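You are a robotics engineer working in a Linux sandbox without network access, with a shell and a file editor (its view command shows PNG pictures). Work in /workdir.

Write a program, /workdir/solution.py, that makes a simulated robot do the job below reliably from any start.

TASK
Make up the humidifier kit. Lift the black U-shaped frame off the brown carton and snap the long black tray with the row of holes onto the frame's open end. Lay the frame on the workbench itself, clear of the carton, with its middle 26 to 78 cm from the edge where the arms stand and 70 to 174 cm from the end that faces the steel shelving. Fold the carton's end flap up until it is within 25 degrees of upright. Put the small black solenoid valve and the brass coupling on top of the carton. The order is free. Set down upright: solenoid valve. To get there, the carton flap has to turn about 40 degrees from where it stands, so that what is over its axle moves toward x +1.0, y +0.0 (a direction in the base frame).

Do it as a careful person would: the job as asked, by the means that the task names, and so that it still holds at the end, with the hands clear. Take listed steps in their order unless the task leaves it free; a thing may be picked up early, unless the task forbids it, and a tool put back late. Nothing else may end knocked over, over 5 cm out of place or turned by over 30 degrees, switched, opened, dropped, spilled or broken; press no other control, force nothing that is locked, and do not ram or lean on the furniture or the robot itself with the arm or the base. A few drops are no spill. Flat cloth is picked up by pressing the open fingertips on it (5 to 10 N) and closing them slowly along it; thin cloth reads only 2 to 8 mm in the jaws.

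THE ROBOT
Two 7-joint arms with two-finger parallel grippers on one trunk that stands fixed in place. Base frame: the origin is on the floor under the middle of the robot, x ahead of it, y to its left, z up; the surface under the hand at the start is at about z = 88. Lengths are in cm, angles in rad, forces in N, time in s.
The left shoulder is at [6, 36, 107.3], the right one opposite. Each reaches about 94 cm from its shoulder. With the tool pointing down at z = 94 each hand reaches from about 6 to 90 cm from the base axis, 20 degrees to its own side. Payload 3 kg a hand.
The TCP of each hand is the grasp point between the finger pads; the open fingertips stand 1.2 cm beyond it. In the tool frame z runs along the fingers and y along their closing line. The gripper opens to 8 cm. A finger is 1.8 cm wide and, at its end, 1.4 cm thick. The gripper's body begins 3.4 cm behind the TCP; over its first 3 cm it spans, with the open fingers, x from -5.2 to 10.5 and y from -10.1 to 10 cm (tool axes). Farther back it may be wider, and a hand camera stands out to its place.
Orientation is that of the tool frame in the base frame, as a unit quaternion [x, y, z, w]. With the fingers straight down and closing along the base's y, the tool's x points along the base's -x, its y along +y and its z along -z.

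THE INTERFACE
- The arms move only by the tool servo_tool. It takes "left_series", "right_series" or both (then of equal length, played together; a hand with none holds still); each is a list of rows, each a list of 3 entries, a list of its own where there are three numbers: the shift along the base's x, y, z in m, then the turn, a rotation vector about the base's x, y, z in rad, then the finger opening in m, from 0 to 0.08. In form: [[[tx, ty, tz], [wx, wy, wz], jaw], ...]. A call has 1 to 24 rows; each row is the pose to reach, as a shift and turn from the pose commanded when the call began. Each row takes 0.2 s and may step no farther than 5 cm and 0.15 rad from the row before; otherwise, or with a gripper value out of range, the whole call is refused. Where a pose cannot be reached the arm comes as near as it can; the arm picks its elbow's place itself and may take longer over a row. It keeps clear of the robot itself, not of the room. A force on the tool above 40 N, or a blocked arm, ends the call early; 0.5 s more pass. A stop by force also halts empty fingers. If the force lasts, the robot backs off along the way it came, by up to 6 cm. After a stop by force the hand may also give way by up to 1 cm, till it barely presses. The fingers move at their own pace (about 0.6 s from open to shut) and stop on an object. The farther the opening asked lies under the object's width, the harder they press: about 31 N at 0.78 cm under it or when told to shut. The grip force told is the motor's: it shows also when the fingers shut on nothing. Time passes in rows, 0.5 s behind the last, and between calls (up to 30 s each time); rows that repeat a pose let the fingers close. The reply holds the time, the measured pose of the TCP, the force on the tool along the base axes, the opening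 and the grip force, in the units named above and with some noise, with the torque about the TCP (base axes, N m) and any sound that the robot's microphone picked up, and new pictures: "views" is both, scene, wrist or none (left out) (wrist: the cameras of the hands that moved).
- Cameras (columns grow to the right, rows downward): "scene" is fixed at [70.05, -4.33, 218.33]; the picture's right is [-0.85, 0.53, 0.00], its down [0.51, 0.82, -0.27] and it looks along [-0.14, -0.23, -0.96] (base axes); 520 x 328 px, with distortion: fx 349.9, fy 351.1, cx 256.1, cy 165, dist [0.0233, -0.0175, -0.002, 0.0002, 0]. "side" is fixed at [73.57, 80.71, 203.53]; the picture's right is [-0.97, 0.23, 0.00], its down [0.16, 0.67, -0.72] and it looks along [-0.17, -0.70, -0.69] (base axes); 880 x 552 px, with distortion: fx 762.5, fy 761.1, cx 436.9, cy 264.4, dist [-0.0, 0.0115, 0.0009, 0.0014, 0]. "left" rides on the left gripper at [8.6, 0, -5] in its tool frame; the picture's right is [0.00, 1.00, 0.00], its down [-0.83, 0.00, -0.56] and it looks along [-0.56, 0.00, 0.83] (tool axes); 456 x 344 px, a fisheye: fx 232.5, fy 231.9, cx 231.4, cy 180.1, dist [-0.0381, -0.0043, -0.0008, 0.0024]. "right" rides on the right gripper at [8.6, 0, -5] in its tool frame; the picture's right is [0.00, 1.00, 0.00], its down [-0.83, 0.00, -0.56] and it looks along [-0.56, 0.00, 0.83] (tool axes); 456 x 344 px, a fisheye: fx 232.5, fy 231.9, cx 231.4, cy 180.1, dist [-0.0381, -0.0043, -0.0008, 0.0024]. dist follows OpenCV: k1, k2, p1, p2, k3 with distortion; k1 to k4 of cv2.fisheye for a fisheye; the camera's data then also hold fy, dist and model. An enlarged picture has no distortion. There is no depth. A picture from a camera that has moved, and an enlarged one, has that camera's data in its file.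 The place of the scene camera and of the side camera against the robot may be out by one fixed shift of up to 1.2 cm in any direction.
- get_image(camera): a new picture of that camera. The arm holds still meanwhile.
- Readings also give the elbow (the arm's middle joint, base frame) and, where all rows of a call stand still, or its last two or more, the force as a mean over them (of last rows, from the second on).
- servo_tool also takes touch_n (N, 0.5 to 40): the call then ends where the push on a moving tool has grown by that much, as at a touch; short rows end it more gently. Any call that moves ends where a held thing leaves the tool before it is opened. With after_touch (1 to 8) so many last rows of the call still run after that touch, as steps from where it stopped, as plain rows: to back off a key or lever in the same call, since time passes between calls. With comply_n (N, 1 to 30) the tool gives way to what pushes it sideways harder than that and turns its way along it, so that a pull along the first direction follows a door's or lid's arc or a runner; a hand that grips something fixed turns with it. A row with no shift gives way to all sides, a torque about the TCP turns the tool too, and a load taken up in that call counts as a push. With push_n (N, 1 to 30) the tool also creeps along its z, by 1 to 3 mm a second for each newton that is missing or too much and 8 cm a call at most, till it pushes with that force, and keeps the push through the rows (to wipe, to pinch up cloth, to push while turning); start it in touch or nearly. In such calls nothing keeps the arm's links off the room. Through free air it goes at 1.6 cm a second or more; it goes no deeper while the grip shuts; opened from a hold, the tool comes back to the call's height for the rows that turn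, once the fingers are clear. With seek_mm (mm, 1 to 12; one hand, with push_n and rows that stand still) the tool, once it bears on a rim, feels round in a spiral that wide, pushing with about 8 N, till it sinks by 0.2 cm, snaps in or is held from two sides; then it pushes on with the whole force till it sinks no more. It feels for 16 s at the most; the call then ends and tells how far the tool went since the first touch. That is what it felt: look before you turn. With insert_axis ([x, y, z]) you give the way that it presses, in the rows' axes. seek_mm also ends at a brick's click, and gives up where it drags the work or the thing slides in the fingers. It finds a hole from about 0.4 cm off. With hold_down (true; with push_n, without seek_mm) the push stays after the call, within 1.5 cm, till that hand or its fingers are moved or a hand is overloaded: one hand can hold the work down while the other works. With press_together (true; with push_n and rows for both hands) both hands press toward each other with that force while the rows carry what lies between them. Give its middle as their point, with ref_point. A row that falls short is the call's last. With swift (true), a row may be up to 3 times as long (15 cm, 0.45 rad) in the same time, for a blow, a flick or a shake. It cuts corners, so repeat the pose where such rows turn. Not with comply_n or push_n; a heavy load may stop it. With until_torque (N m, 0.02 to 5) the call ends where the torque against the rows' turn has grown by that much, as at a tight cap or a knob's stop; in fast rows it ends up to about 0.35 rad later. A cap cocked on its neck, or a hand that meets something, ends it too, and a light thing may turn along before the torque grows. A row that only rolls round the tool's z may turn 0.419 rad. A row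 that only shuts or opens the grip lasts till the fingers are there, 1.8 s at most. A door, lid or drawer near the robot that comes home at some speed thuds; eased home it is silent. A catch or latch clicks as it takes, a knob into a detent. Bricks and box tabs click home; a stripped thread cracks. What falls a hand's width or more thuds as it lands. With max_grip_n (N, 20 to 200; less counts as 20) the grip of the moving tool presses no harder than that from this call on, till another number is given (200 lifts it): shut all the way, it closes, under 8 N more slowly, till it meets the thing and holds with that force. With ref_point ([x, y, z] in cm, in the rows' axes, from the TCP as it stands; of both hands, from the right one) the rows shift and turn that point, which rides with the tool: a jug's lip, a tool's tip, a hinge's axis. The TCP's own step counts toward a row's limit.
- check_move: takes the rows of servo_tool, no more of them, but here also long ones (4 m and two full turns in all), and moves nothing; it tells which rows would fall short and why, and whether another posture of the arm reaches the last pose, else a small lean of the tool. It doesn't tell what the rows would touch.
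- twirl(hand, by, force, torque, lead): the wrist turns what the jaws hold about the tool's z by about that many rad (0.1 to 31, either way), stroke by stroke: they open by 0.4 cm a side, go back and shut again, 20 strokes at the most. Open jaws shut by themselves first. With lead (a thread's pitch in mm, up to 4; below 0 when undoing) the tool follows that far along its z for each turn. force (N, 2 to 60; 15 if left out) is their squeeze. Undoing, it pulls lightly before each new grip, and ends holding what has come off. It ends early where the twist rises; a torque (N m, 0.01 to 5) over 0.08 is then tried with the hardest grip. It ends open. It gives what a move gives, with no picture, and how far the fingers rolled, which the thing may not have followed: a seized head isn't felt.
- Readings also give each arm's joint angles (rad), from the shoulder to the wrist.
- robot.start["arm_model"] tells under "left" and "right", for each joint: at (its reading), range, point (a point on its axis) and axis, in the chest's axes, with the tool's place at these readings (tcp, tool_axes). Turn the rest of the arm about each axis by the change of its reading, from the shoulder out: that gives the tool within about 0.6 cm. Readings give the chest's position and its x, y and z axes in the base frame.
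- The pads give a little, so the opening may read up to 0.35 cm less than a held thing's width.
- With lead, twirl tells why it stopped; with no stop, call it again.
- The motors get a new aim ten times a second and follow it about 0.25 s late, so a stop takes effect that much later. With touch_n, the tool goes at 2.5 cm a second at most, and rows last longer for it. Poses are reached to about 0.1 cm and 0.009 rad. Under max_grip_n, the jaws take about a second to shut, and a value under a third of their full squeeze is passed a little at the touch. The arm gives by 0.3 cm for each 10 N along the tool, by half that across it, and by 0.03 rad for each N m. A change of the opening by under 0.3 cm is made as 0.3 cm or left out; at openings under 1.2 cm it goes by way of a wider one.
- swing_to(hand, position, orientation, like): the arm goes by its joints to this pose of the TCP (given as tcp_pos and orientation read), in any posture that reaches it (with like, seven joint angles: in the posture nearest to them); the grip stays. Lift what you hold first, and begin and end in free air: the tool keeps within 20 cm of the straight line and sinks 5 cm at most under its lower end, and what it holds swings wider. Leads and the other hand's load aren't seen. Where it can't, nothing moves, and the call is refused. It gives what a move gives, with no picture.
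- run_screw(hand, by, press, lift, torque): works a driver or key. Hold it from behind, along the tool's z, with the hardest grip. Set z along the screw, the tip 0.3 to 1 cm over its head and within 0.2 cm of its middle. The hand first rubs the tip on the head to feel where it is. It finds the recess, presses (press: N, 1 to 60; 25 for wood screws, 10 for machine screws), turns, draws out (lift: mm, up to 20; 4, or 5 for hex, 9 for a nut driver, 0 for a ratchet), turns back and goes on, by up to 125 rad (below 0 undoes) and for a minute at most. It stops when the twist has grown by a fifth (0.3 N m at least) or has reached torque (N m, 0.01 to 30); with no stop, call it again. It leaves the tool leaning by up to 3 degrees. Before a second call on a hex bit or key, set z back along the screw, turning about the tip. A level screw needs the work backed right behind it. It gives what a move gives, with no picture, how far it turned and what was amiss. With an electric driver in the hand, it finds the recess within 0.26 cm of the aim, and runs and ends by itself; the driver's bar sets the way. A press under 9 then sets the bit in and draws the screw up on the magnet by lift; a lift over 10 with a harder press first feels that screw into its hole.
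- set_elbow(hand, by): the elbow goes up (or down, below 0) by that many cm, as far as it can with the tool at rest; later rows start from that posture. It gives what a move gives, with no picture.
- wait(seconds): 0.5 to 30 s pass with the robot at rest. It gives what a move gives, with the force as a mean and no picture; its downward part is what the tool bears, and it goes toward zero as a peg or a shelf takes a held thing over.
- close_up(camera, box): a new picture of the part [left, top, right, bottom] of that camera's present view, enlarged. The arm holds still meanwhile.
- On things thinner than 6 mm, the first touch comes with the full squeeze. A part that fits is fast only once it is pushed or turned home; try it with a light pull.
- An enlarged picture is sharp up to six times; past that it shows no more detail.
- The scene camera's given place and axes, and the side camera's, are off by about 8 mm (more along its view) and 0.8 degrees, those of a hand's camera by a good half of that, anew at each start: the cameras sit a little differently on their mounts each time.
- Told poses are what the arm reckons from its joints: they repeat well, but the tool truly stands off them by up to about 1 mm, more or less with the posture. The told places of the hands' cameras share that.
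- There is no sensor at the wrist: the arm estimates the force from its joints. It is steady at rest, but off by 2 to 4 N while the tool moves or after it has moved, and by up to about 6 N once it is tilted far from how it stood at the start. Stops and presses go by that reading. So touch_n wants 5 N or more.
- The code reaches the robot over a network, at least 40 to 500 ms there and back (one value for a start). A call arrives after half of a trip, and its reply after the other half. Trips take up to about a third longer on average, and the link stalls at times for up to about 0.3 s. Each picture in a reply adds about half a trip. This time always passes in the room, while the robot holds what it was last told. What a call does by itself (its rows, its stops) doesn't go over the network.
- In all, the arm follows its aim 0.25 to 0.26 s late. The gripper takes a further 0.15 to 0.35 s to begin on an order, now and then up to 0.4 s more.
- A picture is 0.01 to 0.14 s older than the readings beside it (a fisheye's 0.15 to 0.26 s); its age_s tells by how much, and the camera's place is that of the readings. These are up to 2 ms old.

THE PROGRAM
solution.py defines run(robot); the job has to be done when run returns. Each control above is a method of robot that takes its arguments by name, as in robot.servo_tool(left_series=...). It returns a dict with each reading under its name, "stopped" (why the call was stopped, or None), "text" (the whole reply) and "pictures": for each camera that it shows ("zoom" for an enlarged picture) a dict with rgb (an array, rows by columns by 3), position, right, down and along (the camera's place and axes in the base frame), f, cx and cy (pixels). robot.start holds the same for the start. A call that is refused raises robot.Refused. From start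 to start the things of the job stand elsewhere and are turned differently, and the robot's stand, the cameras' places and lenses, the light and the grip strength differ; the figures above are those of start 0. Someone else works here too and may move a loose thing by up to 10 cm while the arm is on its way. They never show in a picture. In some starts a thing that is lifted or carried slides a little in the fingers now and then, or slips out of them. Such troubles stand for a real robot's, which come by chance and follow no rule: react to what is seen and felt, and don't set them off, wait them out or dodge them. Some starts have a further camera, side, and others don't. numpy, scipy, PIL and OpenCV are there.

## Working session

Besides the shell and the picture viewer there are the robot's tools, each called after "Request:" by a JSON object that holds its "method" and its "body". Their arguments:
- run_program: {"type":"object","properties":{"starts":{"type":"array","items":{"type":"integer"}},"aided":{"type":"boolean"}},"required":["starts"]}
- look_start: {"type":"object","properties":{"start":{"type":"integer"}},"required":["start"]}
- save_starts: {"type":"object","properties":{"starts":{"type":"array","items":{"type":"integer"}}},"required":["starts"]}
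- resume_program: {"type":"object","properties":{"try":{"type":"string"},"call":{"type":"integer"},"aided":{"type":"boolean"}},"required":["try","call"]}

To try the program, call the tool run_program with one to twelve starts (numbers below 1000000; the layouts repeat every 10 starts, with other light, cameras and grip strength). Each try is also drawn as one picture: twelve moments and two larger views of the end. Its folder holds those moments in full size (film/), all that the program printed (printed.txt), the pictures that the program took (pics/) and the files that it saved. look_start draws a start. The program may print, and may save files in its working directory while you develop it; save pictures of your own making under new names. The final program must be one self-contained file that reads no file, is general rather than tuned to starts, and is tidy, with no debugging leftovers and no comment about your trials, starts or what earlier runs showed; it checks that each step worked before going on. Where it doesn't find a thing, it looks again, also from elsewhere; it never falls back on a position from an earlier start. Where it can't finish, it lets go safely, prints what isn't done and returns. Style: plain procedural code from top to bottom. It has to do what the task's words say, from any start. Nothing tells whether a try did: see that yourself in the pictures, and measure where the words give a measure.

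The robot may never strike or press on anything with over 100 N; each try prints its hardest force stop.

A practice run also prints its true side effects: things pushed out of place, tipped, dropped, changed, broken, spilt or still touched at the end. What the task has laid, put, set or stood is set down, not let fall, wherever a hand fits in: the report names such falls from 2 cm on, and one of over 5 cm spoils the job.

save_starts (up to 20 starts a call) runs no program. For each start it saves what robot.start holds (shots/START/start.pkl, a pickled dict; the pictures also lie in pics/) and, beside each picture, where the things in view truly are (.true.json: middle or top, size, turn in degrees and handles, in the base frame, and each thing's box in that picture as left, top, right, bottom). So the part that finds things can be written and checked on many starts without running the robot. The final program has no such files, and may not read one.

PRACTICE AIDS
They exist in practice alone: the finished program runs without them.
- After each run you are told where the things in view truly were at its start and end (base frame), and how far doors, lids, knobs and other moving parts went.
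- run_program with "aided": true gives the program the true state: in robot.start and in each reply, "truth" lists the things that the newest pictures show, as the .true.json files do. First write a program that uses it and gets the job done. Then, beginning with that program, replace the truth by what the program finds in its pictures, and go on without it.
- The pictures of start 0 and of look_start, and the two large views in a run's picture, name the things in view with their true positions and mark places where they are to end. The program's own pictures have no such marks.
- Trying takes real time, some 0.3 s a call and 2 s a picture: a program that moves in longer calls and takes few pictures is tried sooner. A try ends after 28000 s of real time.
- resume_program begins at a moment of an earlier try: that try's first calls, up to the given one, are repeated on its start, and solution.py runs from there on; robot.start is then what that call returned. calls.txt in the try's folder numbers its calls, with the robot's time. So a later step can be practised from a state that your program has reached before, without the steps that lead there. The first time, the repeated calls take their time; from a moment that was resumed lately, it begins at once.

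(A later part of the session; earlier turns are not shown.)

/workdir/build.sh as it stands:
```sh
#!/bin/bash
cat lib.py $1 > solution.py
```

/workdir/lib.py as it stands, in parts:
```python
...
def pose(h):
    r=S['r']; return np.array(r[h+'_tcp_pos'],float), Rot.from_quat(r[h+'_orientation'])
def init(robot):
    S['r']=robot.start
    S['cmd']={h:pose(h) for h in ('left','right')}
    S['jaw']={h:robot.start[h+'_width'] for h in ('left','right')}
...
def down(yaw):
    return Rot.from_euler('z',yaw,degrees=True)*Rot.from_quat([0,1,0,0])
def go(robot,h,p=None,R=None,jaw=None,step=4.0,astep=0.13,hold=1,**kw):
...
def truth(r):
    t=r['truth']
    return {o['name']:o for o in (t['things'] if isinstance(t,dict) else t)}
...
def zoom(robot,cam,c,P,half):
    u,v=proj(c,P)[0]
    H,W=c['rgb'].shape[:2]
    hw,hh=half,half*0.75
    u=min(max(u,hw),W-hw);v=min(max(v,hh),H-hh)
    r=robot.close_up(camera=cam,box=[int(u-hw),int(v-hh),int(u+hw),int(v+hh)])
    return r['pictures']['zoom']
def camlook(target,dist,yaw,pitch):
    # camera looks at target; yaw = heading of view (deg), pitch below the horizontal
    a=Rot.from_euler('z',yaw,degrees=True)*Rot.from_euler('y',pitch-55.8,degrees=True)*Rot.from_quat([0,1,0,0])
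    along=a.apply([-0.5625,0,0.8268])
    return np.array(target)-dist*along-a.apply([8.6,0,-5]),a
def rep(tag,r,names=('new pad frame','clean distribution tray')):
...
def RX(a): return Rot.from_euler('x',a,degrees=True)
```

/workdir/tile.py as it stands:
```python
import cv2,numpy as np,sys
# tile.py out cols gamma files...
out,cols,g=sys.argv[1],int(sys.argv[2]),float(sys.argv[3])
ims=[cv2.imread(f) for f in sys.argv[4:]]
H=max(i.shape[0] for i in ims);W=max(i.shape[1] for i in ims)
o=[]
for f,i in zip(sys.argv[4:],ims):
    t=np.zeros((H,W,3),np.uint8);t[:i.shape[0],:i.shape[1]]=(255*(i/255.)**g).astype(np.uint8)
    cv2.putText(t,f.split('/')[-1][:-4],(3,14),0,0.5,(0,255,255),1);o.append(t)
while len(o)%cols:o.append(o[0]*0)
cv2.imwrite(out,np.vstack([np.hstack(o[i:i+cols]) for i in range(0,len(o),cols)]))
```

View /workdir/v/t.png

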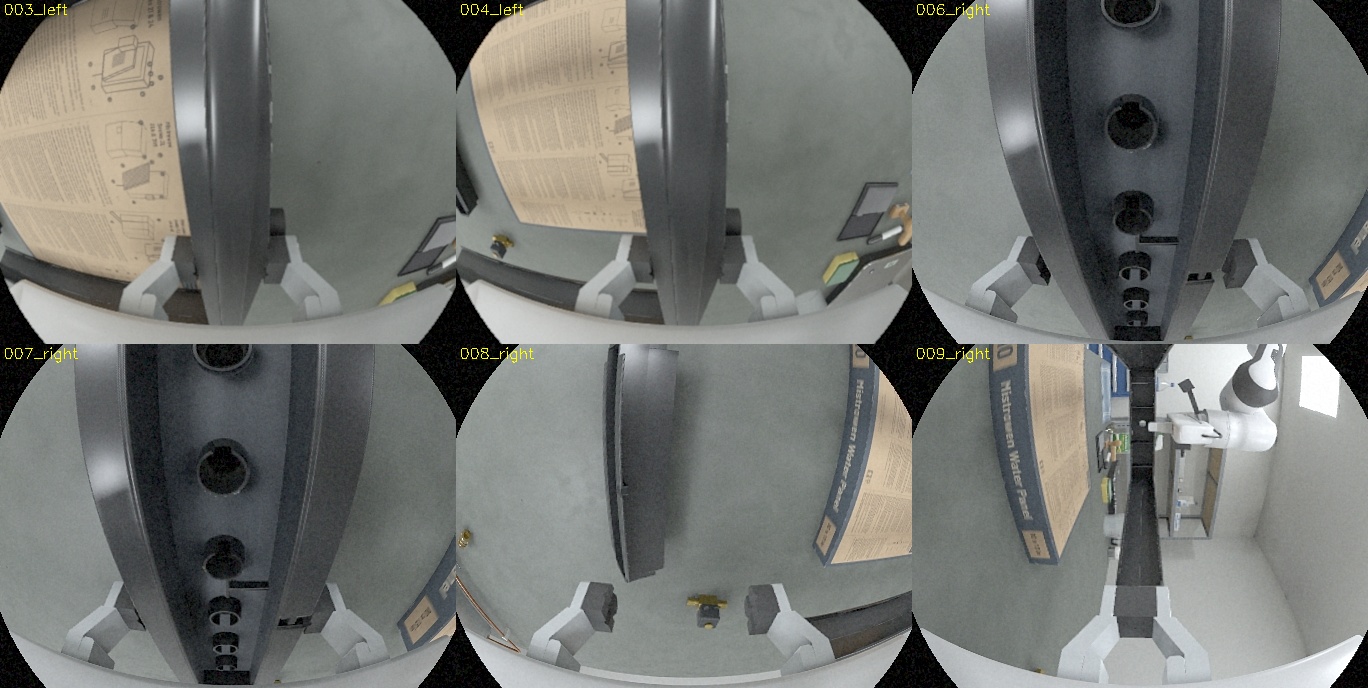

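View /workdir/runs/004_start0/film.png

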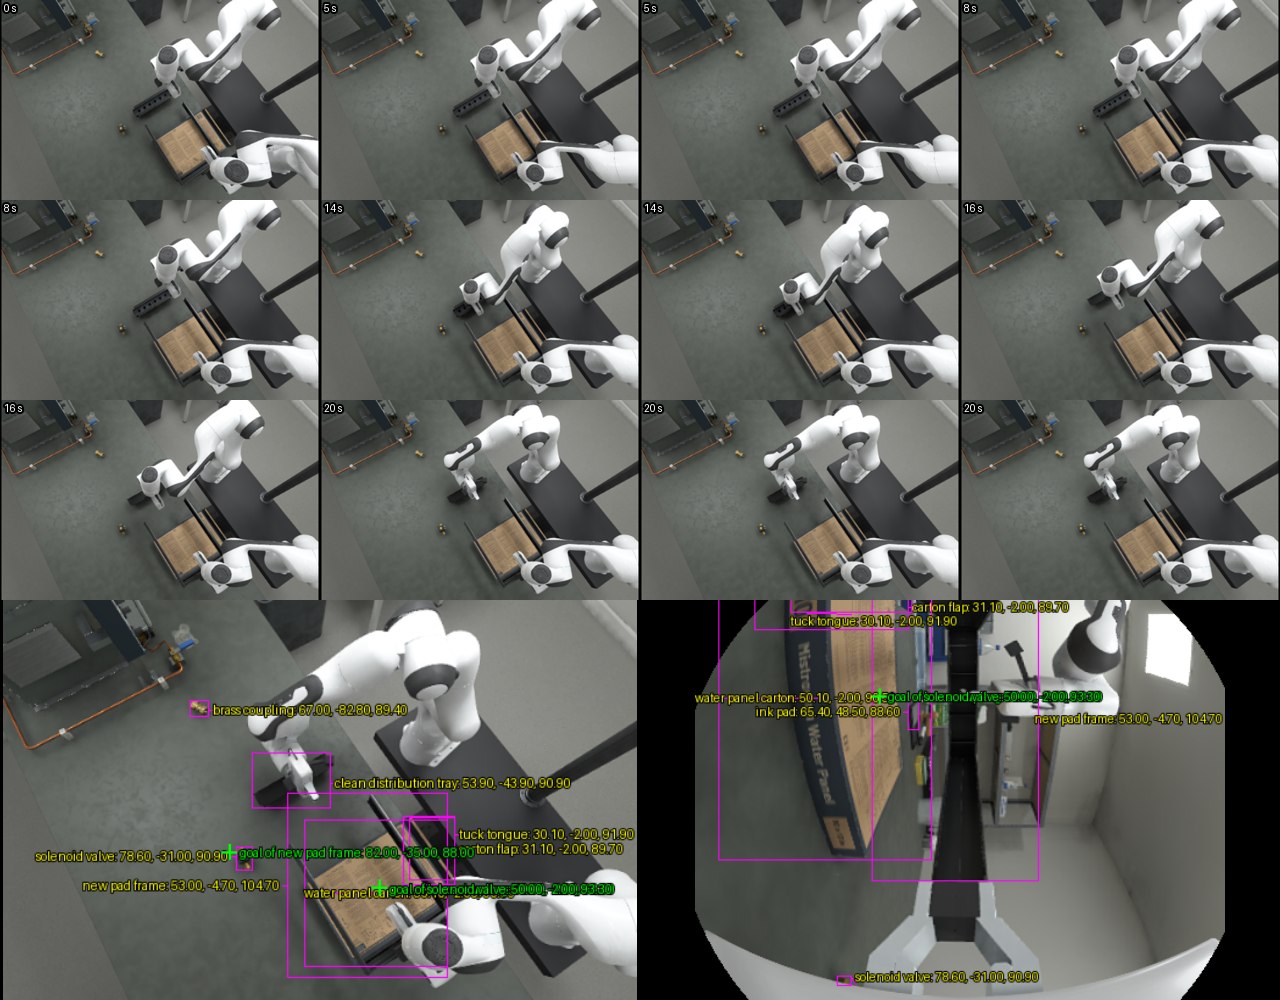

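```bash
cd /workdir; cat > e4.py <<'E'
def run(robot):
    init(robot)
    T=truth(robot.start)
    tr=np.array(T['clean distribution tray']['centre']); fr=np.array(T['new pad frame']['centre'])
    N=('clean distribution tray',)
    go(robot,'right',tr+[0,0,12],down(0),8)
    go(robot,'right',tr+[0,0,2.2],step=2)
    rep('grip',go(robot,'right',jaw=0,hold=3,views='wrist'),N)
    for dz in (3,8,15):
        r=go(robot,'right',tr+[0,0,2.2+dz],step=2,hold=3,views='wrist');rep('lift',r,N)
        if r['stopped']: return
    r=go(robot,'right',None,RX(90)*down(0),hold=3,views='wrist');rep('turn',r,N)
    r=go(robot,'right',None,down(0),hold=3,views='wrist');rep('turn',r,N)
    r=go(robot,'right',tr+[0,0,2.2],step=2,views='wrist');rep('down',r,N)
    go(robot,'right',jaw=8,hold=3)
    go(robot,'right',tr+[0,0,12])
E
./build.sh e4.py
```

```text
(no output)
```

Request:
{"method": "run_program", "body": {"starts": [0,1,2,3], "aided": true}}

```text
start 0: the program ran to its end; ended at 24 s after 11 calls; force stops 0; side effects: none; picture: runs/005_start0/film.png
truly, at the start (base frame, cm): new pad frame middle [53.0, -4.8, 95.8], turned 180.0 degrees; grey workbench top [82.0, -35.0, 88.0], turned -90.0 degrees; carton flap middle [31.1, -2.0, 89.7], turned to 45.0 degrees (shut 0.0, open 170.0); brass coupling middle [67.0, -82.8, 89.4], turned 117.0 degrees; water panel carton middle [50.1, -2.0, 90.5], turned 0.0 degrees; solenoid valve middle [78.6, -31.0, 90.9], turned 80.0 degrees; clean distribution tray middle [55.0, -35.0, 90.5], turned 0.0 degrees; tuck tongue middle [30.1, -2.0, 91.9], turned to -0.0 degrees (shut 0.0, open 95.0)
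truly, at the end (base frame, cm): new pad frame middle [53.0, -4.8, 95.8], turned 180.0 degrees; grey workbench top [82.0, -35.0, 88.0], turned -90.0 degrees; carton flap middle [31.1, -2.0, 89.7], turned to 45.0 degrees (shut 0.0, open 170.0); brass coupling middle [67.0, -82.8, 89.4], turned 117.0 degrees; water panel carton middle [50.1, -2.0, 90.5], turned 0.0 degrees; solenoid valve middle [78.6, -31.0, 90.9], turned 80.0 degrees; clean distribution tray middle [55.0, -35.0, 90.5], turned 0.0 degrees; tuck tongue middle [30.1, -2.0, 91.9], turned to -0.0 degrees (shut 0.0, open 95.0)
truly, parts that move: carton flap turns from 0 (shut) to 170 (open) degrees: 45 at the start, 45 to 45 on the way, 45 at the end; tuck tongue turns from 0 (shut) to 95 (open) degrees: -0 at the start, -0 to -0 on the way, -0 at the end
grip t=5.6 | l [51.18, 11.63, 120.28] F[-0.12, -0.39, 1.14] T[0.04, -0.12, -0.01] w8.0 g0.1 | r [55.01, -34.99, 92.66] F[-0.8, -0.75, 1.07] T[0.11, -0.16, 0.0] w7.04 g31.0
      clean distribution tray {'centre': [55.0, -35.0, 90.5], 'yaw': 0.0, 'tilt': 0, 'foot_top_z': [88.0, 93.0]}
lift t=7.2 | l [51.19, 11.63, 120.28] F[-0.2, -0.37, 1.56] T[0.05, -0.11, 0.05] w8.0 g0.0 | r [54.99, -35.0, 95.67] F[-1.48, -0.85, 0.06] T[0.25, -0.15, 0.01] w7.04 g30.8
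      clean distribution tray {'centre': [55.0, -35.0, 93.5], 'yaw': 0.0, 'tilt': 0, 'foot_top_z': [91.0, 96.1]}
lift t=9.1 | l [51.19, 11.62, 120.28] F[-0.24, 0.21, 1.15] T[0.08, -0.08, 0.09] w8.0 g0.1 | r [54.99, -34.99, 100.67] F[-1.34, -1.0, -0.94] T[0.16, -0.1, 0.01] w7.04 g31.2
      clean distribution tray {'centre': [55.0, -34.9, 98.5], 'yaw': 0.0, 'tilt': 0, 'foot_top_z': [96.0, 101.0]}
lift t=11.1 | l [51.19, 11.62, 120.28] F[0.0, -0.15, 1.14] T[0.01, -0.07, -0.01] w8.0 g0.1 | r [54.98, -34.99, 107.67] F[-0.03, -0.84, -2.05] T[0.02, 0.04, 0.07] w7.04 g31.4
      clean distribution tray {'centre': [55.0, -34.9, 105.5], 'yaw': 0.0, 'tilt': 0, 'foot_top_z': [103.0, 108.0]}
turn t=14.9 | l [51.19, 11.63, 120.28] F[-0.11, -0.65, 1.01] T[0.05, -0.1, 0.01] w8.0 g0.0 | r [55.02, -34.98, 107.68] F[-1.02, 0.34, -1.83] T[0.13, 0.33, -0.08] w7.04 g30.8
      clean distribution tray {'centre': [55.1, -32.8, 107.6], 'yaw': 0.0, 'tilt': 90, 'foot_top_z': [104.0, 111.2]}
turn t=18.8 | l [51.18, 11.63, 120.28] F[-1.77, -0.26, 0.73] T[-0.04, -0.31, 0.01] w8.0 g0.1 | r [55.01, -34.98, 107.72] F[-0.23, 0.92, -0.73] T[0.03, 0.03, 0.01] w7.04 g30.9
      clean distribution tray {'centre': [55.0, -34.9, 105.6], 'yaw': 0.0, 'tilt': 0, 'foot_top_z': [103.0, 108.1]}
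down t=21.2 | l [51.17, 11.63, 120.29] F[-2.4, -0.8, 0.5] T[0.04, -0.11, -0.03] w8.0 g0.0 | r [55.07, -34.97, 92.86] F[-0.3, -0.1, 3.0] T[0.09, 0.03, 0.11] w7.04 g31.0
      clean distribution tray {'centre': [55.0, -34.9, 90.5], 'yaw': 0.0, 'tilt': 0, 'foot_top_z': [88.0, 93.0]}

start 1: the program ran to its end; ended at 24 s after 11 calls; force stops 0; side effects: none; picture: runs/005_start1/film.png
truly, at the start (base frame, cm): new pad frame middle [48.0, -4.8, 95.8], turned 180.0 degrees; grey workbench top [77.0, -35.0, 88.0], turned -90.0 degrees; carton flap middle [26.1, -2.0, 89.7], turned to 45.0 degrees (shut 0.0, open 170.0); brass coupling middle [68.6, -58.8, 89.4], turned -162.0 degrees; water panel carton middle [45.1, -2.0, 90.5], turned 0.0 degrees; solenoid valve middle [74.4, -32.6, 90.9], turned -81.0 degrees; clean distribution tray middle [50.0, -35.0, 90.5], turned 0.0 degrees; ink pad middle [60.4, 48.5, 88.6], turned -90.0 degrees; ink pad lid middle [67.8, 48.5, 88.2], turned to 180.0 degrees (shut 0.0, open 180.0); tuck tongue middle [25.1, -2.0, 91.9], turned to -0.0 degrees (shut 0.0, open 95.0)
truly, at the end (base frame, cm): new pad frame middle [48.0, -4.8, 95.8], turned 180.0 degrees; grey workbench top [77.0, -35.0, 88.0], turned -90.0 degrees; carton flap middle [26.1, -2.0, 89.7], turned to 45.0 degrees (shut 0.0, open 170.0); brass coupling middle [68.6, -58.8, 89.4], turned -162.0 degrees; water panel carton middle [45.1, -2.0, 90.5], turned 0.0 degrees; solenoid valve middle [74.4, -32.6, 90.9], turned -81.0 degrees; clean distribution tray middle [49.9, -35.1, 90.5], turned 0.0 degrees; ink pad middle [60.4, 48.5, 88.6], turned -90.0 degrees; ink pad lid middle [67.8, 48.5, 88.2], turned to 180.0 degrees (shut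 0.0, open 180.0); tuck tongue middle [25.1, -2.0, 91.9], turned to -0.0 degrees (shut 0.0, open 95.0)
truly, parts that move: carton flap turns from 0 (shut) to 170 (open) degrees: 45 at the start, 45 to 45 on the way, 45 at the end; ink pad lid turns from 0 (shut) to 180 (open) degrees: 180 at the start, 180 to 180 on the way, 180 at the end; tuck tongue turns from 0 (shut) to 95 (open) degrees: -0 at the start, -0 to -0 on the way, -0 at the end
grip t=5.4 | l [63.64, 14.94, 111.87] F[1.07, 0.64, -0.94] T[-0.28, 0.0, 0.0] w8.01 g0.0 | r [50.03, -34.95, 92.66] F[-1.5, -1.07, 1.33] T[0.31, 0.05, 0.14] w7.02 g36.2
      clean distribution tray {'centre': [50.0, -35.0, 90.5], 'yaw': 0.0, 'tilt': 0, 'foot_top_z': [88.0, 93.0]}
lift t=7.1 | l [63.64, 14.94, 111.87] F[1.25, 0.0, -2.09] T[-0.25, -0.16, 0.02] w8.01 g0.0 | r [49.95, -34.96, 95.72] F[0.2, -1.67, -1.77] T[0.35, 0.04, -0.09] w7.02 g35.7
      clean distribution tray {'centre': [50.0, -35.0, 93.6], 'yaw': 0.0, 'tilt': 0, 'foot_top_z': [91.0, 96.1]}
lift t=8.9 | l [63.64, 14.94, 111.87] F[0.49, 1.99, -2.66] T[-0.45, -0.08, 0.05] w8.01 g0.0 | r [50.02, -34.96, 100.71] F[0.61, -0.71, -1.67] T[0.22, -0.04, -0.12] w7.02 g35.4
      clean distribution tray {'centre': [50.0, -35.0, 98.6], 'yaw': 0.0, 'tilt': 0, 'foot_top_z': [96.0, 101.1]}
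lift t=11.0 | l [63.64, 14.93, 111.87] F[1.07, 1.86, -2.09] T[-0.31, -0.06, 0.06] w8.01 g0.1 | r [50.02, -34.97, 107.64] F[-0.04, -0.12, -1.28] T[0.16, 0.2, 0.07] w7.02 g35.6
      clean distribution tray {'centre': [50.0, -35.0, 105.5], 'yaw': 0.0, 'tilt': 0, 'foot_top_z': [103.0, 108.0]}
turn t=14.9 | l [63.63, 14.94, 111.87] F[0.5, 0.13, -1.36] T[-0.05, -0.21, 0.1] w8.01 g0.0 | r [49.99, -35.1, 107.71] F[-1.26, -2.17, -1.09] T[0.03, -0.15, 0.03] w7.02 g35.9
      clean distribution tray {'centre': [50.0, -32.9, 107.7], 'yaw': 0.0, 'tilt': 90, 'foot_top_z': [104.1, 111.4]}
turn t=18.7 | l [63.64, 14.94, 111.87] F[1.04, -1.11, -1.12] T[0.05, -0.15, 0.03] w8.01 g0.0 | r [50.01, -35.05, 107.71] F[0.85, -0.53, -1.8] T[0.32, 0.03, 0.05] w7.02 g36.1
      clean distribution tray {'centre': [50.0, -35.1, 105.6], 'yaw': 0.0, 'tilt': 0, 'foot_top_z': [103.0, 108.1]}
down t=21.2 | l [63.64, 14.94, 111.87] F[1.2, 1.1, -1.7] T[-0.26, -0.16, 0.11] w8.01 g0.1 | r [49.94, -35.05, 92.68] F[1.8, -0.4, 0.4] T[0.27, 0.1, -0.05] w7.02 g35.8
      clean distribution tray {'centre': [49.9, -35.1, 90.5], 'yaw': 0.0, 'tilt': 0, 'foot_top_z': [88.0, 93.0]}

start 2: the program ran to its end; ended at 26 s after 11 calls; force stops 0; side effects: none; picture: runs/005_start2/film.png
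truly, at the start (base frame, cm): new pad frame middle [48.0, -4.8, 95.8], turned 180.0 degrees; grey workbench top [77.0, -35.0, 88.0], turned -90.0 degrees; carton flap middle [26.1, -2.0, 89.7], turned to 45.0 degrees (shut 0.0, open 170.0); brass coupling middle [36.0, -64.9, 89.4], turned -34.0 degrees; water panel carton middle [45.1, -2.0, 90.5], turned 0.0 degrees; solenoid valve middle [54.9, -47.7, 90.9], turned -19.0 degrees; clean distribution tray middle [50.0, -35.0, 90.5], turned 0.0 degrees; tuck tongue middle [25.1, -2.0, 91.9], turned to -0.0 degrees (shut 0.0, open 95.0)
truly, at the end (base frame, cm): new pad frame middle [48.0, -4.8, 95.8], turned 180.0 degrees; grey workbench top [77.0, -35.0, 88.0], turned -90.0 degrees; carton flap middle [26.1, -2.0, 89.7], turned to 45.0 degrees (shut 0.0, open 170.0); brass coupling middle [36.0, -64.9, 89.4], turned -34.0 degrees; water panel carton middle [45.1, -2.0, 90.5], turned 0.0 degrees; solenoid valve middle [54.9, -47.7, 90.9], turned -19.0 degrees; clean distribution tray middle [50.0, -35.0, 90.5], turned 0.0 degrees; tuck tongue middle [25.1, -2.0, 91.9], turned to -0.0 degrees (shut 0.0, open 95.0)
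truly, parts that move: carton flap turns from 0 (shut) to 170 (open) degrees: 45 at the start, 45 to 45 on the way, 45 at the end; tuck tongue turns from 0 (shut) to 95 (open) degrees: -0 at the start, -0 to -0 on the way, -0 at the end
grip t=5.8 | l [54.28, 3.73, 115.45] F[-1.08, 0.1, 0.04] T[0.05, -0.11, -0.09] w8.0 g0.0 | r [50.02, -34.98, 92.68] F[0.42, -0.21, 0.37] T[-0.19, 0.09, 0.1] w7.03 g35.4
      clean distribution tray {'centre': [50.0, -35.0, 90.5], 'yaw': 0.0, 'tilt': 0, 'foot_top_z': [88.0, 93.0]}
lift t=7.6 | l [54.28, 3.72, 115.45] F[-1.21, 0.04, 0.6] T[-0.03, -0.09, -0.05] w8.0 g0.1 | r [49.97, -34.99, 95.73] F[0.35, 0.14, -2.78] T[-0.01, 0.0, -0.03] w7.03 g35.3
      clean distribution tray {'centre': [50.0, -35.0, 93.5], 'yaw': 0.0, 'tilt': 0, 'foot_top_z': [91.0, 96.1]}
lift t=9.6 | l [54.28, 3.73, 115.45] F[-0.96, 0.06, 0.64] T[0.03, -0.09, -0.05] w8.0 g0.0 | r [49.96, -35.02, 100.72] F[-0.27, 0.94, -4.11] T[-0.25, -0.08, -0.05] w7.03 g35.4
      clean distribution tray {'centre': [49.9, -35.0, 98.5], 'yaw': 0.0, 'tilt': 0, 'foot_top_z': [96.0, 101.1]}
lift t=11.8 | l [54.28, 3.72, 115.45] F[-1.03, -0.09, 0.37] T[0.09, -0.12, -0.01] w8.0 g0.1 | r [49.97, -34.99, 107.73] F[0.49, 0.47, -2.29] T[-0.17, 0.1, 0.13] w7.03 g34.5
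      clean distribution tray {'centre': [49.9, -35.0, 105.5], 'yaw': 0.0, 'tilt': 0, 'foot_top_z': [103.0, 108.1]}
turn t=15.8 | l [54.28, 3.73, 115.45] F[-1.06, -1.31, -0.89] T[0.16, -0.13, -0.12] w8.0 g0.1 | r [50.01, -35.0, 107.75] F[-0.43, -2.03, -1.69] T[-0.17, 0.35, 0.24] w7.03 g34.5
      clean distribution tray {'centre': [50.0, -32.8, 107.7], 'yaw': 0.0, 'tilt': 90, 'foot_top_z': [104.2, 111.3]}
turn t=19.8 | l [54.28, 3.72, 115.45] F[-0.38, -0.9, 0.08] T[0.14, 0.01, -0.01] w8.0 g0.0 | r [50.01, -35.02, 107.71] F[0.79, 0.24, -1.67] T[-0.12, 0.17, -0.16] w7.03 g34.7
      clean distribution tray {'centre': [50.0, -35.0, 105.5], 'yaw': 0.0, 'tilt': 0, 'foot_top_z': [103.0, 108.0]}
down t=22.5 | l [54.28, 3.73, 115.46] F[-0.8, -1.3, 0.3] T[0.21, 0.01, -0.01] w8.0 g0.1 | r [50.0, -34.97, 92.73] F[0.4, 0.1, -0.6] T[-0.18, 0.16, 0.13] w7.03 g35.2
      clean distribution tray {'centre': [50.0, -35.0, 90.5], 'yaw': 0.0, 'tilt': 0, 'foot_top_z': [88.0, 93.1]}

start 3: the program ran to its end; ended at 24 s after 11 calls; force stops 0; side effects: none; picture: runs/005_start3/film.png
truly, at the start (base frame, cm): new pad frame middle [48.0, -4.8, 95.8], turned 180.0 degrees; grey workbench top [77.0, -35.0, 88.0], turned -90.0 degrees; carton flap middle [26.1, -2.0, 89.7], turned to 45.0 degrees (shut 0.0, open 170.0); brass coupling middle [67.1, -66.9, 89.4], turned -112.0 degrees; water panel carton middle [45.1, -2.0, 90.5], turned 0.0 degrees; solenoid valve middle [73.9, -29.3, 90.9], turned 8.0 degrees; clean distribution tray middle [50.0, -35.0, 90.5], turned 0.0 degrees
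truly, at the end (base frame, cm): new pad frame middle [48.0, -4.8, 95.8], turned 180.0 degrees; grey workbench top [77.0, -35.0, 88.0], turned -90.0 degrees; carton flap middle [26.1, -2.0, 89.7], turned to 45.0 degrees (shut 0.0, open 170.0); brass coupling middle [67.1, -66.9, 89.4], turned -112.0 degrees; water panel carton middle [45.1, -2.0, 90.5], turned 0.0 degrees; solenoid valve middle [73.9, -29.3, 90.9], turned 8.0 degrees; clean distribution tray middle [49.9, -35.1, 90.5], turned 0.0 degrees; tuck tongue middle [25.1, -2.0, 91.9], turned to -0.0 degrees (shut 0.0, open 95.0)
truly, parts that move: carton flap turns from 0 (shut) to 170 (open) degrees: 45 at the start, 45 to 45 on the way, 45 at the end; tuck tongue turns from 0 (shut) to 95 (open) degrees: -0 at the start, -0 to -0 on the way, -0 at the end
grip t=5.5 | l [62.26, 11.46, 115.52] F[2.29, -0.58, 0.95] T[-0.06, 0.23, 0.03] w8.0 g0.0 | r [50.01, -35.01, 92.68] F[1.54, -0.49, 1.66] T[-0.05, 0.11, 0.07] w7.02 g41.8
      clean distribution tray {'centre': [50.0, -35.0, 90.5], 'yaw': 0.0, 'tilt': 0, 'foot_top_z': [88.0, 93.0]}
lift t=7.1 | l [62.26, 11.45, 115.52] F[1.72, 0.02, 0.51] T[-0.13, 0.19, -0.01] w8.0 g0.0 | r [50.01, -35.0, 95.66] F[2.14, -0.71, -1.76] T[-0.05, 0.29, 0.07] w7.02 g41.9
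      clean distribution tray {'centre': [50.0, -35.0, 93.5], 'yaw': 0.0, 'tilt': 0, 'foot_top_z': [91.0, 96.0]}
lift t=8.9 | l [62.26, 11.45, 115.52] F[1.1, -0.55, 0.98] T[-0.14, 0.14, 0.0] w8.0 g0.1 | r [49.96, -35.02, 100.71] F[2.31, -0.63, -1.46] T[0.09, 0.21, 0.12] w7.02 g41.6
      clean distribution tray {'centre': [49.9, -35.0, 98.5], 'yaw': 0.0, 'tilt': 0, 'foot_top_z': [96.0, 101.0]}
lift t=10.9 | l [62.26, 11.45, 115.52] F[0.68, -0.03, -0.09] T[-0.15, 0.09, 0.01] w8.0 g0.0 | r [49.99, -35.02, 107.67] F[1.44, 1.43, -1.08] T[-0.19, 0.37, 0.01] w7.02 g41.9
      clean distribution tray {'centre': [50.0, -35.0, 105.5], 'yaw': 0.0, 'tilt': 0, 'foot_top_z': [103.0, 108.0]}
turn t=14.7 | l [62.26, 11.46, 115.52] F[0.55, 0.77, 0.0] T[-0.29, 0.09, -0.08] w8.0 g0.0 | r [50.01, -35.02, 107.69] F[-1.98, 1.14, -1.79] T[-0.11, -0.26, 0.1] w7.02 g42.0
      clean distribution tray {'centre': [50.0, -32.8, 107.7], 'yaw': 0.0, 'tilt': 90, 'foot_top_z': [104.1, 111.3]}
turn t=18.5 | l [62.26, 11.46, 115.52] F[0.6, 0.35, 0.89] T[-0.19, 0.1, 0.03] w8.0 g0.1 | r [49.99, -34.99, 107.72] F[-0.11, -0.41, -1.23] T[0.05, 0.05, 0.09] w7.02 g41.5
      clean distribution tray {'centre': [50.0, -35.0, 105.6], 'yaw': 0.0, 'tilt': 0, 'foot_top_z': [103.0, 108.1]}
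down t=20.8 | l [62.26, 11.46, 115.52] F[1.4, 1.2, 1.0] T[-0.12, 0.09, -0.02] w8.0 g0.0 | r [49.96, -35.07, 92.67] F[1.3, -0.2, 2.0] T[0.01, 0.24, 0.33] w7.02 g41.6
      clean distribution tray {'centre': [49.9, -35.1, 90.5], 'yaw': 0.0, 'tilt': 0, 'foot_top_z': [88.0, 93.0]}
```

```bash
cd /workdir; cat > e3.py <<'E'
def run(robot):
    init(robot)
    T=truth(robot.start)
    tr=np.array(T['clean distribution tray']['centre']); fr=np.array(T['new pad frame']['centre'])
    g=fr+[0,17.2,2.45]
    go(robot,'left',g+[0,0,8],down(0),6)
    go(robot,'left',g,step=2)
    go(robot,'left',jaw=0,hold=3)
    rep('lift',go(robot,'left',g+[0,0,9],step=1,hold=3,views='scene'))
    go(robot,'right',tr+[0,0,12],down(0),8)
    go(robot,'right',tr+[0,0,2.2],step=2)
    go(robot,'right',jaw=0,hold=3)
    r=go(robot,'right',tr+[0,0,15],step=2,hold=3)
    if r['stopped']: return
    e=fr+[0,-19.8,8.85]
    r=go(robot,'right',e+[0,-8,0],RX(90)*down(0),hold=3,views='both')
    rep('turn',r)
    if r['stopped']: return
    c=robot.start['pictures']['side']
    for d in (-4,-2.5,-1,0,0.5,1):
        r=go(robot,'right',e+[0,d,0],step=0.25,hold=3,views='scene',touch_n=25)
        rep(f'in {d}',r)
        zoom(robot,'side',c,e+[13,0,0],74)
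        if r['stopped']: break
    print(r['text'])
E
./build.sh e3.py
```

```text
(no output)
```

Request:
{"method": "run_program", "body": {"starts": [1], "aided": true}}

```text
start 1: the program ran to its end; ended at 32 s after 17 calls; force stops 0; side effects: water tray tipped; pad frame is still touched; water tray is still touched; picture: runs/006_start1/film.png
truly, at the start (base frame, cm): new pad frame middle [48.0, -4.8, 95.8], turned 180.0 degrees; grey workbench top [77.0, -35.0, 88.0], turned -90.0 degrees; carton flap middle [26.1, -2.0, 89.7], turned to 45.0 degrees (shut 0.0, open 170.0); brass coupling middle [68.6, -58.8, 89.4], turned -162.0 degrees; water panel carton middle [45.1, -2.0, 90.5], turned 0.0 degrees; solenoid valve middle [74.4, -32.6, 90.9], turned -81.0 degrees; clean distribution tray middle [50.0, -35.0, 90.5], turned 0.0 degrees; ink pad middle [60.4, 48.5, 88.6], turned -90.0 degrees; ink pad lid middle [67.8, 48.5, 88.2], turned to 180.0 degrees (shut 0.0, open 180.0); tuck tongue middle [25.1, -2.0, 91.9], turned to -0.0 degrees (shut 0.0, open 95.0)
truly, at the end (base frame, cm): new pad frame middle [48.1, -4.7, 105.2], turned -180.0 degrees; grey workbench top [77.0, -35.0, 88.0], turned -90.0 degrees; carton flap middle [26.1, -2.0, 89.7], turned to 45.0 degrees (shut 0.0, open 170.0); brass coupling middle [68.6, -58.8, 89.4], turned -162.0 degrees; water panel carton middle [45.1, -2.0, 90.5], turned 0.0 degrees; solenoid valve middle [74.4, -32.6, 90.9], turned -81.0 degrees; clean distribution tray middle [48.1, -24.3, 104.6], turned 0.0 degrees; tuck tongue middle [25.1, -2.0, 91.9], turned to -0.0 degrees (shut 0.0, open 95.0); ink pad middle [60.4, 48.5, 88.6], turned -90.0 degrees
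truly, parts that move: carton flap turns from 0 (shut) to 170 (open) degrees: 45 at the start, 45 to 45 on the way, 45 at the end; ink pad lid turns from 0 (shut) to 180 (open) degrees: 180 at the start, 180 to 180 on the way, 180 at the end; tuck tongue turns from 0 (shut) to 95 (open) degrees: -0 at the start, -0 to -0 on the way, -0 at the end
6.0
      new pad frame {'centre': [48.1, -4.5, 104.9], 'yaw': -180.0, 'tilt': 90, 'foot_top_z': [102.0, 107.8]}
      clean distribution tray {'centre': [48.0, -25.3, 104.6], 'yaw': 0.0, 'tilt': 89, 'foot_top_z': [101.0, 108.3]}
off right [ 48.   -25.6  104.65] [ 48.19 -26.68 104.53] _grasp_force: 35.7
right_joint angles: [0.099, 0.04, -0.394, 2.478, 1.333, 1.728, -0.965]
right_elbow: [15.19, -38.29, 138.62]
right joints allow a turn about the tool's z of: [2.967, -2.618]
chest position: [-0.01, -0.0, 107.31]
chest axes: [[1.0, 0.0, -0.0001], [0.0, 1.0, 0.0], [0.0001, 0.0, 1.0]]
in -1 t=30.1 | l [48.14, 13.2, 107.3] F[0.31, 21.92, -1.27] T[0.5, -0.14, -0.18] w3.02 g36.1 | r [48.19, -26.68, 104.53] F[-0.29, -25.13, -2.44] T[-0.67, -0.11, 0.23] w7.07 g35.7
      new pad frame {'centre': [48.2, -3.9, 104.8], 'yaw': -180.0, 'tilt': 90, 'foot_top_z': [101.9, 107.8]}
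      clean distribution tray {'centre': [48.2, -24.6, 104.4], 'yaw': 0.0, 'tilt': 87, 'foot_top_z': [100.7, 108.2]}
STOPPED stopped in row 5 (right hand): the held thing left the tool; the commanded pose is now the measured one
in 0 t=31.7 | l [48.0, 12.45, 107.29] F[0.9, 1.6, -2.4] T[0.12, -0.04, 0.05] w3.02 g36.1 | r [48.01, -24.61, 104.59] F[0.5, -6.5, -0.9] T[0.05, -0.21, 0.16] w4.52 g36.2
    > stopped in row 5 (right hand): the held thing left the tool; the commanded pose is now the measured one
      new pad frame {'centre': [48.1, -4.7, 105.1], 'yaw': -180.0, 'tilt': 89, 'foot_top_z': [102.0, 108.2]}
      clean distribution tray {'centre': [48.1, -24.3, 104.6], 'yaw': 0.0, 'tilt': 91, 'foot_top_z': [101.0, 108.2]}
time: 31.7
left_tcp_pos: [48.0, 12.45, 107.29]
left_orientation: [0.0, 1.0, -0.003, 0.0]
left_wrist_force: [0.9, 1.6, -2.4]
left_torque: [0.12, -0.04, 0.05]
left_width: 3.02
left_grasp_force: 36.1
left_joint angles: [0.34, -0.202, 0.162, 2.29, 0.044, 1.047, 0.476]
left_elbow: [7.09, 34.2, 139.91]
right_tcp_pos: [48.01, -24.61, 104.59]
right_orientation: [0.0, 0.706, 0.708, 0.002]
right_wrist_force: [0.5, -6.5, -0.9]
right_torque: [0.05, -0.21, 0.16]
right_width: 4.52
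right_grasp_force: 36.2
right_joint angles: [0.12, 0.04, -0.37, 2.492, 1.375, 1.724, -0.981]
right_elbow: [15.32, -37.9, 138.6]
right joints allow a turn about the tool's z of: [2.967, -2.618]
chest position: [-0.0, 0.01, 107.31]
chest axes: [[1.0, -0.0001, -0.0001], [0.0001, 1.0, -0.0001], [0.0001, 0.0001, 1.0]]
stopped in row 5 (right hand): the held thing left the tool; the commanded pose is now the measured one
```

```bash
cd /workdir; cat runs/006_start1/printed.txt | grep -v '^left_\|^right_\|^chest' | head -24;  python3 tile.py v/t.png 2 0.6 $(ls runs/006_start1/pics/*zoom.png | grep -v 000_)
```

```text
lift t=8.4 | l [47.97, 12.41, 107.23] F[0.65, -0.07, -3.41] T[0.21, -0.13, -0.11] w3.02 g36.0 | r [43.63, -30.14, 118.21] F[-0.2, -1.06, 0.85] T[0.23, -0.04, -0.03] w8.01 g0.1
      new pad frame {'centre': [48.1, -4.8, 104.9], 'yaw': -180.0, 'tilt': 90, 'foot_top_z': [102.0, 107.9]}
      clean distribution tray {'centre': [50.0, -35.0, 90.5], 'yaw': 0.0, 'tilt': 0, 'foot_top_z': [88.0, 93.0]}
turn t=20.4 | l [47.99, 12.43, 107.25] F[0.66, 0.04, -3.56] T[0.23, -0.12, -0.18] w3.02 g36.3 | r [47.97, -32.63, 104.65] F[0.42, -2.59, -1.26] T[0.0, -0.12, 0.05] w7.02 g35.7
      new pad frame {'centre': [48.1, -4.7, 105.0], 'yaw': -180.0, 'tilt': 90, 'foot_top_z': [102.0, 107.9]}
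      clean distribution tray {'centre': [48.0, -30.4, 104.7], 'yaw': 0.0, 'tilt': 90, 'foot_top_z': [101.0, 108.3]}
in -4 t=24.9 | l [47.98, 12.42, 107.25] F[1.12, -0.28, -3.89] T[0.24, -0.11, -0.1] w3.02 g36.1 | r [47.97, -28.56, 104.65] F[-0.08, -2.54, -2.01] T[0.24, -0.21, -0.08] w7.02 g36.3
      new pad frame {'centre': [48.1, -4.8, 105.0], 'yaw': -180.0, 'tilt': 90, 'foot_top_z': [102.0, 107.9]}
      clean distribution tray {'centre': [48.0, -26.4, 104.7], 'yaw': 0.0, 'tilt': 90, 'foot_top_z': [101.1, 108.3]}
in -2.5 t=27.5 | l [48.03, 12.71, 107.29] F[1.22, 8.11, -2.67] T[0.27, -0.17, 0.02] w3.02 g35.8 | r [48.0, -27.46, 104.62] F[-1.55, -11.31, -2.72] T[-0.13, -0.12, -0.07] w7.02 g36.0
      new pad frame {'centre': [48.1, -4.5, 104.9], 'yaw': -180.0, 'tilt': 90, 'foot_top_z': [102.0, 107.8]}
      clean distribution tray {'centre': [48.0, -25.3, 104.6], 'yaw': 0.0, 'tilt': 89, 'foot_top_z': [101.0, 108.3]}
off right [ 48.   -25.6  104.65] [ 48.19 -26.68 104.53] _grasp_force: 35.7
right joints allow a turn about the tool's z of: [2.967, -2.618]
in -1 t=30.1 | l [48.14, 13.2, 107.3] F[0.31, 21.92, -1.27] T[0.5, -0.14, -0.18] w3.02 g36.1 | r [48.19, -26.68, 104.53] F[-0.29, -25.13, -2.44] T[-0.67, -0.11, 0.23] w7.07 g35.7
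      new pad frame {'centre': [48.2, -3.9, 104.8], 'yaw': -180.0, 'tilt': 90, 'foot_top_z': [101.9, 107.8]}
      clean distribution tray {'centre': [48.2, -24.6, 104.4], 'yaw': 0.0, 'tilt': 87, 'foot_top_z': [100.7, 108.2]}
STOPPED stopped in row 5 (right hand): the held thing left the tool; the commanded pose is now the measured one
in 0 t=31.7 | l [48.0, 12.45, 107.29] F[0.9, 1.6, -2.4] T[0.12, -0.04, 0.05] w3.02 g36.1 | r [48.01, -24.61, 104.59] F[0.5, -6.5, -0.9] T[0.05, -0.21, 0.16] w4.52 g36.2
    > stopped in row 5 (right hand): the held thing left the tool; the commanded pose is now the measured one
      new pad frame {'centre': [48.1, -4.7, 105.1], 'yaw': -180.0, 'tilt': 89, 'foot_top_z': [102.0, 108.2]}
      clean distribution tray {'centre': [48.1, -24.3, 104.6], 'yaw': 0.0, 'tilt': 91, 'foot_top_z': [101.0, 108.2]}
time: 31.7
right joints allow a turn about the tool's z of: [2.967, -2.618]
```

View /workdir/v/t.png

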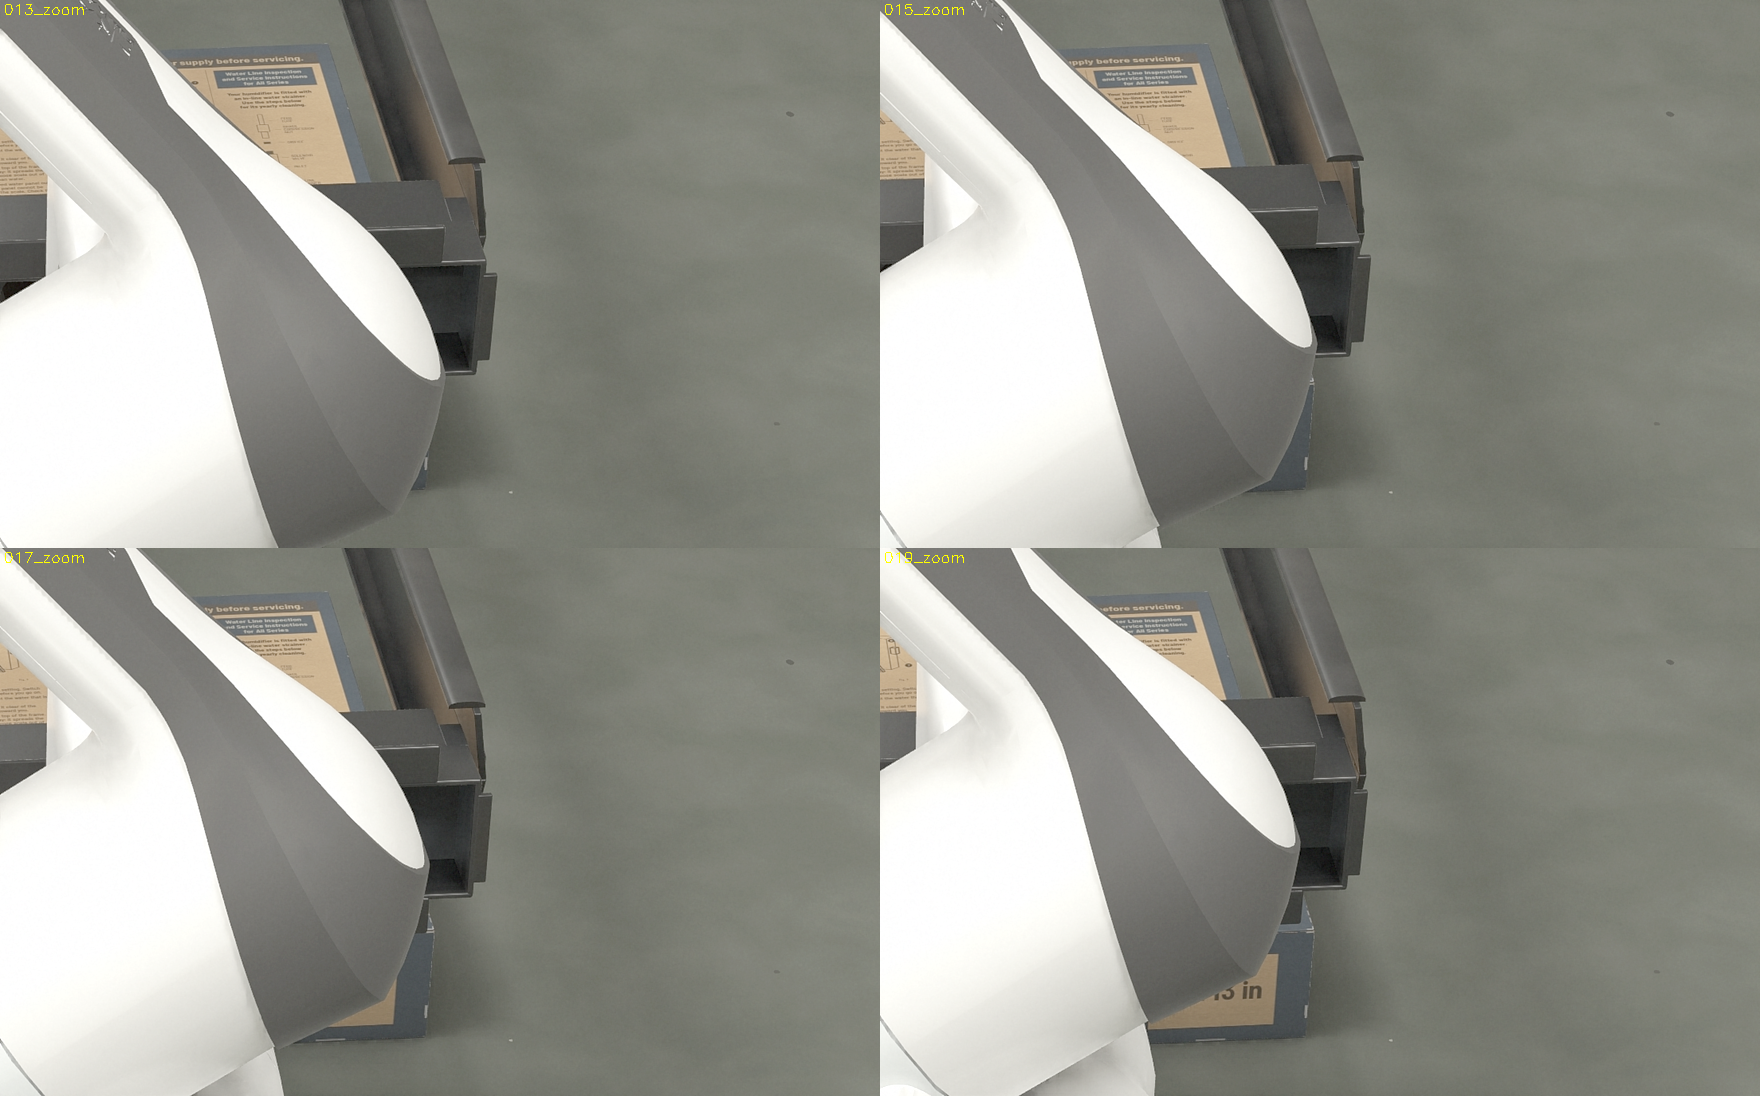

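```bash
cd /workdir; cat > e3.py <<'E'
def run(robot):
    init(robot)
    T=truth(robot.start)
    tr=np.array(T['clean distribution tray']['centre']); fr=np.array(T['new pad frame']['centre'])
    g=fr+[0,17.2,2.45]
    go(robot,'left',g+[0,0,8],down(0),6)
    go(robot,'left',g,step=2)
    go(robot,'left',jaw=0,hold=3)
    rep('lift',go(robot,'left',g+[0,0,9],step=1,hold=3,views='scene'))
    go(robot,'right',tr+[0,0,12],down(0),8)
    rep('at',go(robot,'right',tr+[0,0,-0.3],step=1.5,views='wrist'))
    rep('grip',go(robot,'right',jaw=0,hold=3,views='wrist'))
    r=go(robot,'right',tr+[0,0,15],step=2,hold=3)
    if r['stopped']: return
    e=fr+[0,-19.8,9.05]
    r=go(robot,'right',e+[0,-6,0],RX(90)*down(0),hold=3,views='both')
    rep('turn',r)
    if r['stopped']: return
    T=truth(r); f=np.array(T['new pad frame']['centre']); t=np.array(T['clean distribution tray']['centre'])
    base=np.array(r['left_tcp_pos'])+[0,0,-2.4]
    e=f+(f-base)*19.8/17.2; e[1]=f[1]-19.8
    e+=np.array(r['right_tcp_pos'])-t
    print('e',e)
    c=robot.start['pictures']['side']
    for d in (-1.5,-0.5,0.5,1.5,2.2,2.8,3.4,4.0,4.6):
        r=go(robot,'right',e+[0,d,0],step=0.25,hold=3,views='scene',touch_n=35)
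        rep(f'in {d}',r)
        if r['stopped']: break
    zoom(robot,'side',c,e+[13,0,0],74)
    rep('open',go(robot,'right',jaw=8,hold=3,views='scene'))
    rep('back',go(robot,'right',pose('right')[0]+[0,-10,0],step=1,views='both'))
    p,R=camlook(e+[13,1,0],20,30,70)
    r=go(robot,'right',p+[0,-10,0],R)
    r=go(robot,'right',p,R,views='wrist',hold=2)
    zoom(robot,'right',r['pictures']['right'],e+[13,1,0],50)
E
sed -i "s/    if e>0.5: print('off'.*/    if e>0.5: print('off',h,p,pose(h)[0])/" lib.py
./build.sh e3.py
```

```text
(no output)
```

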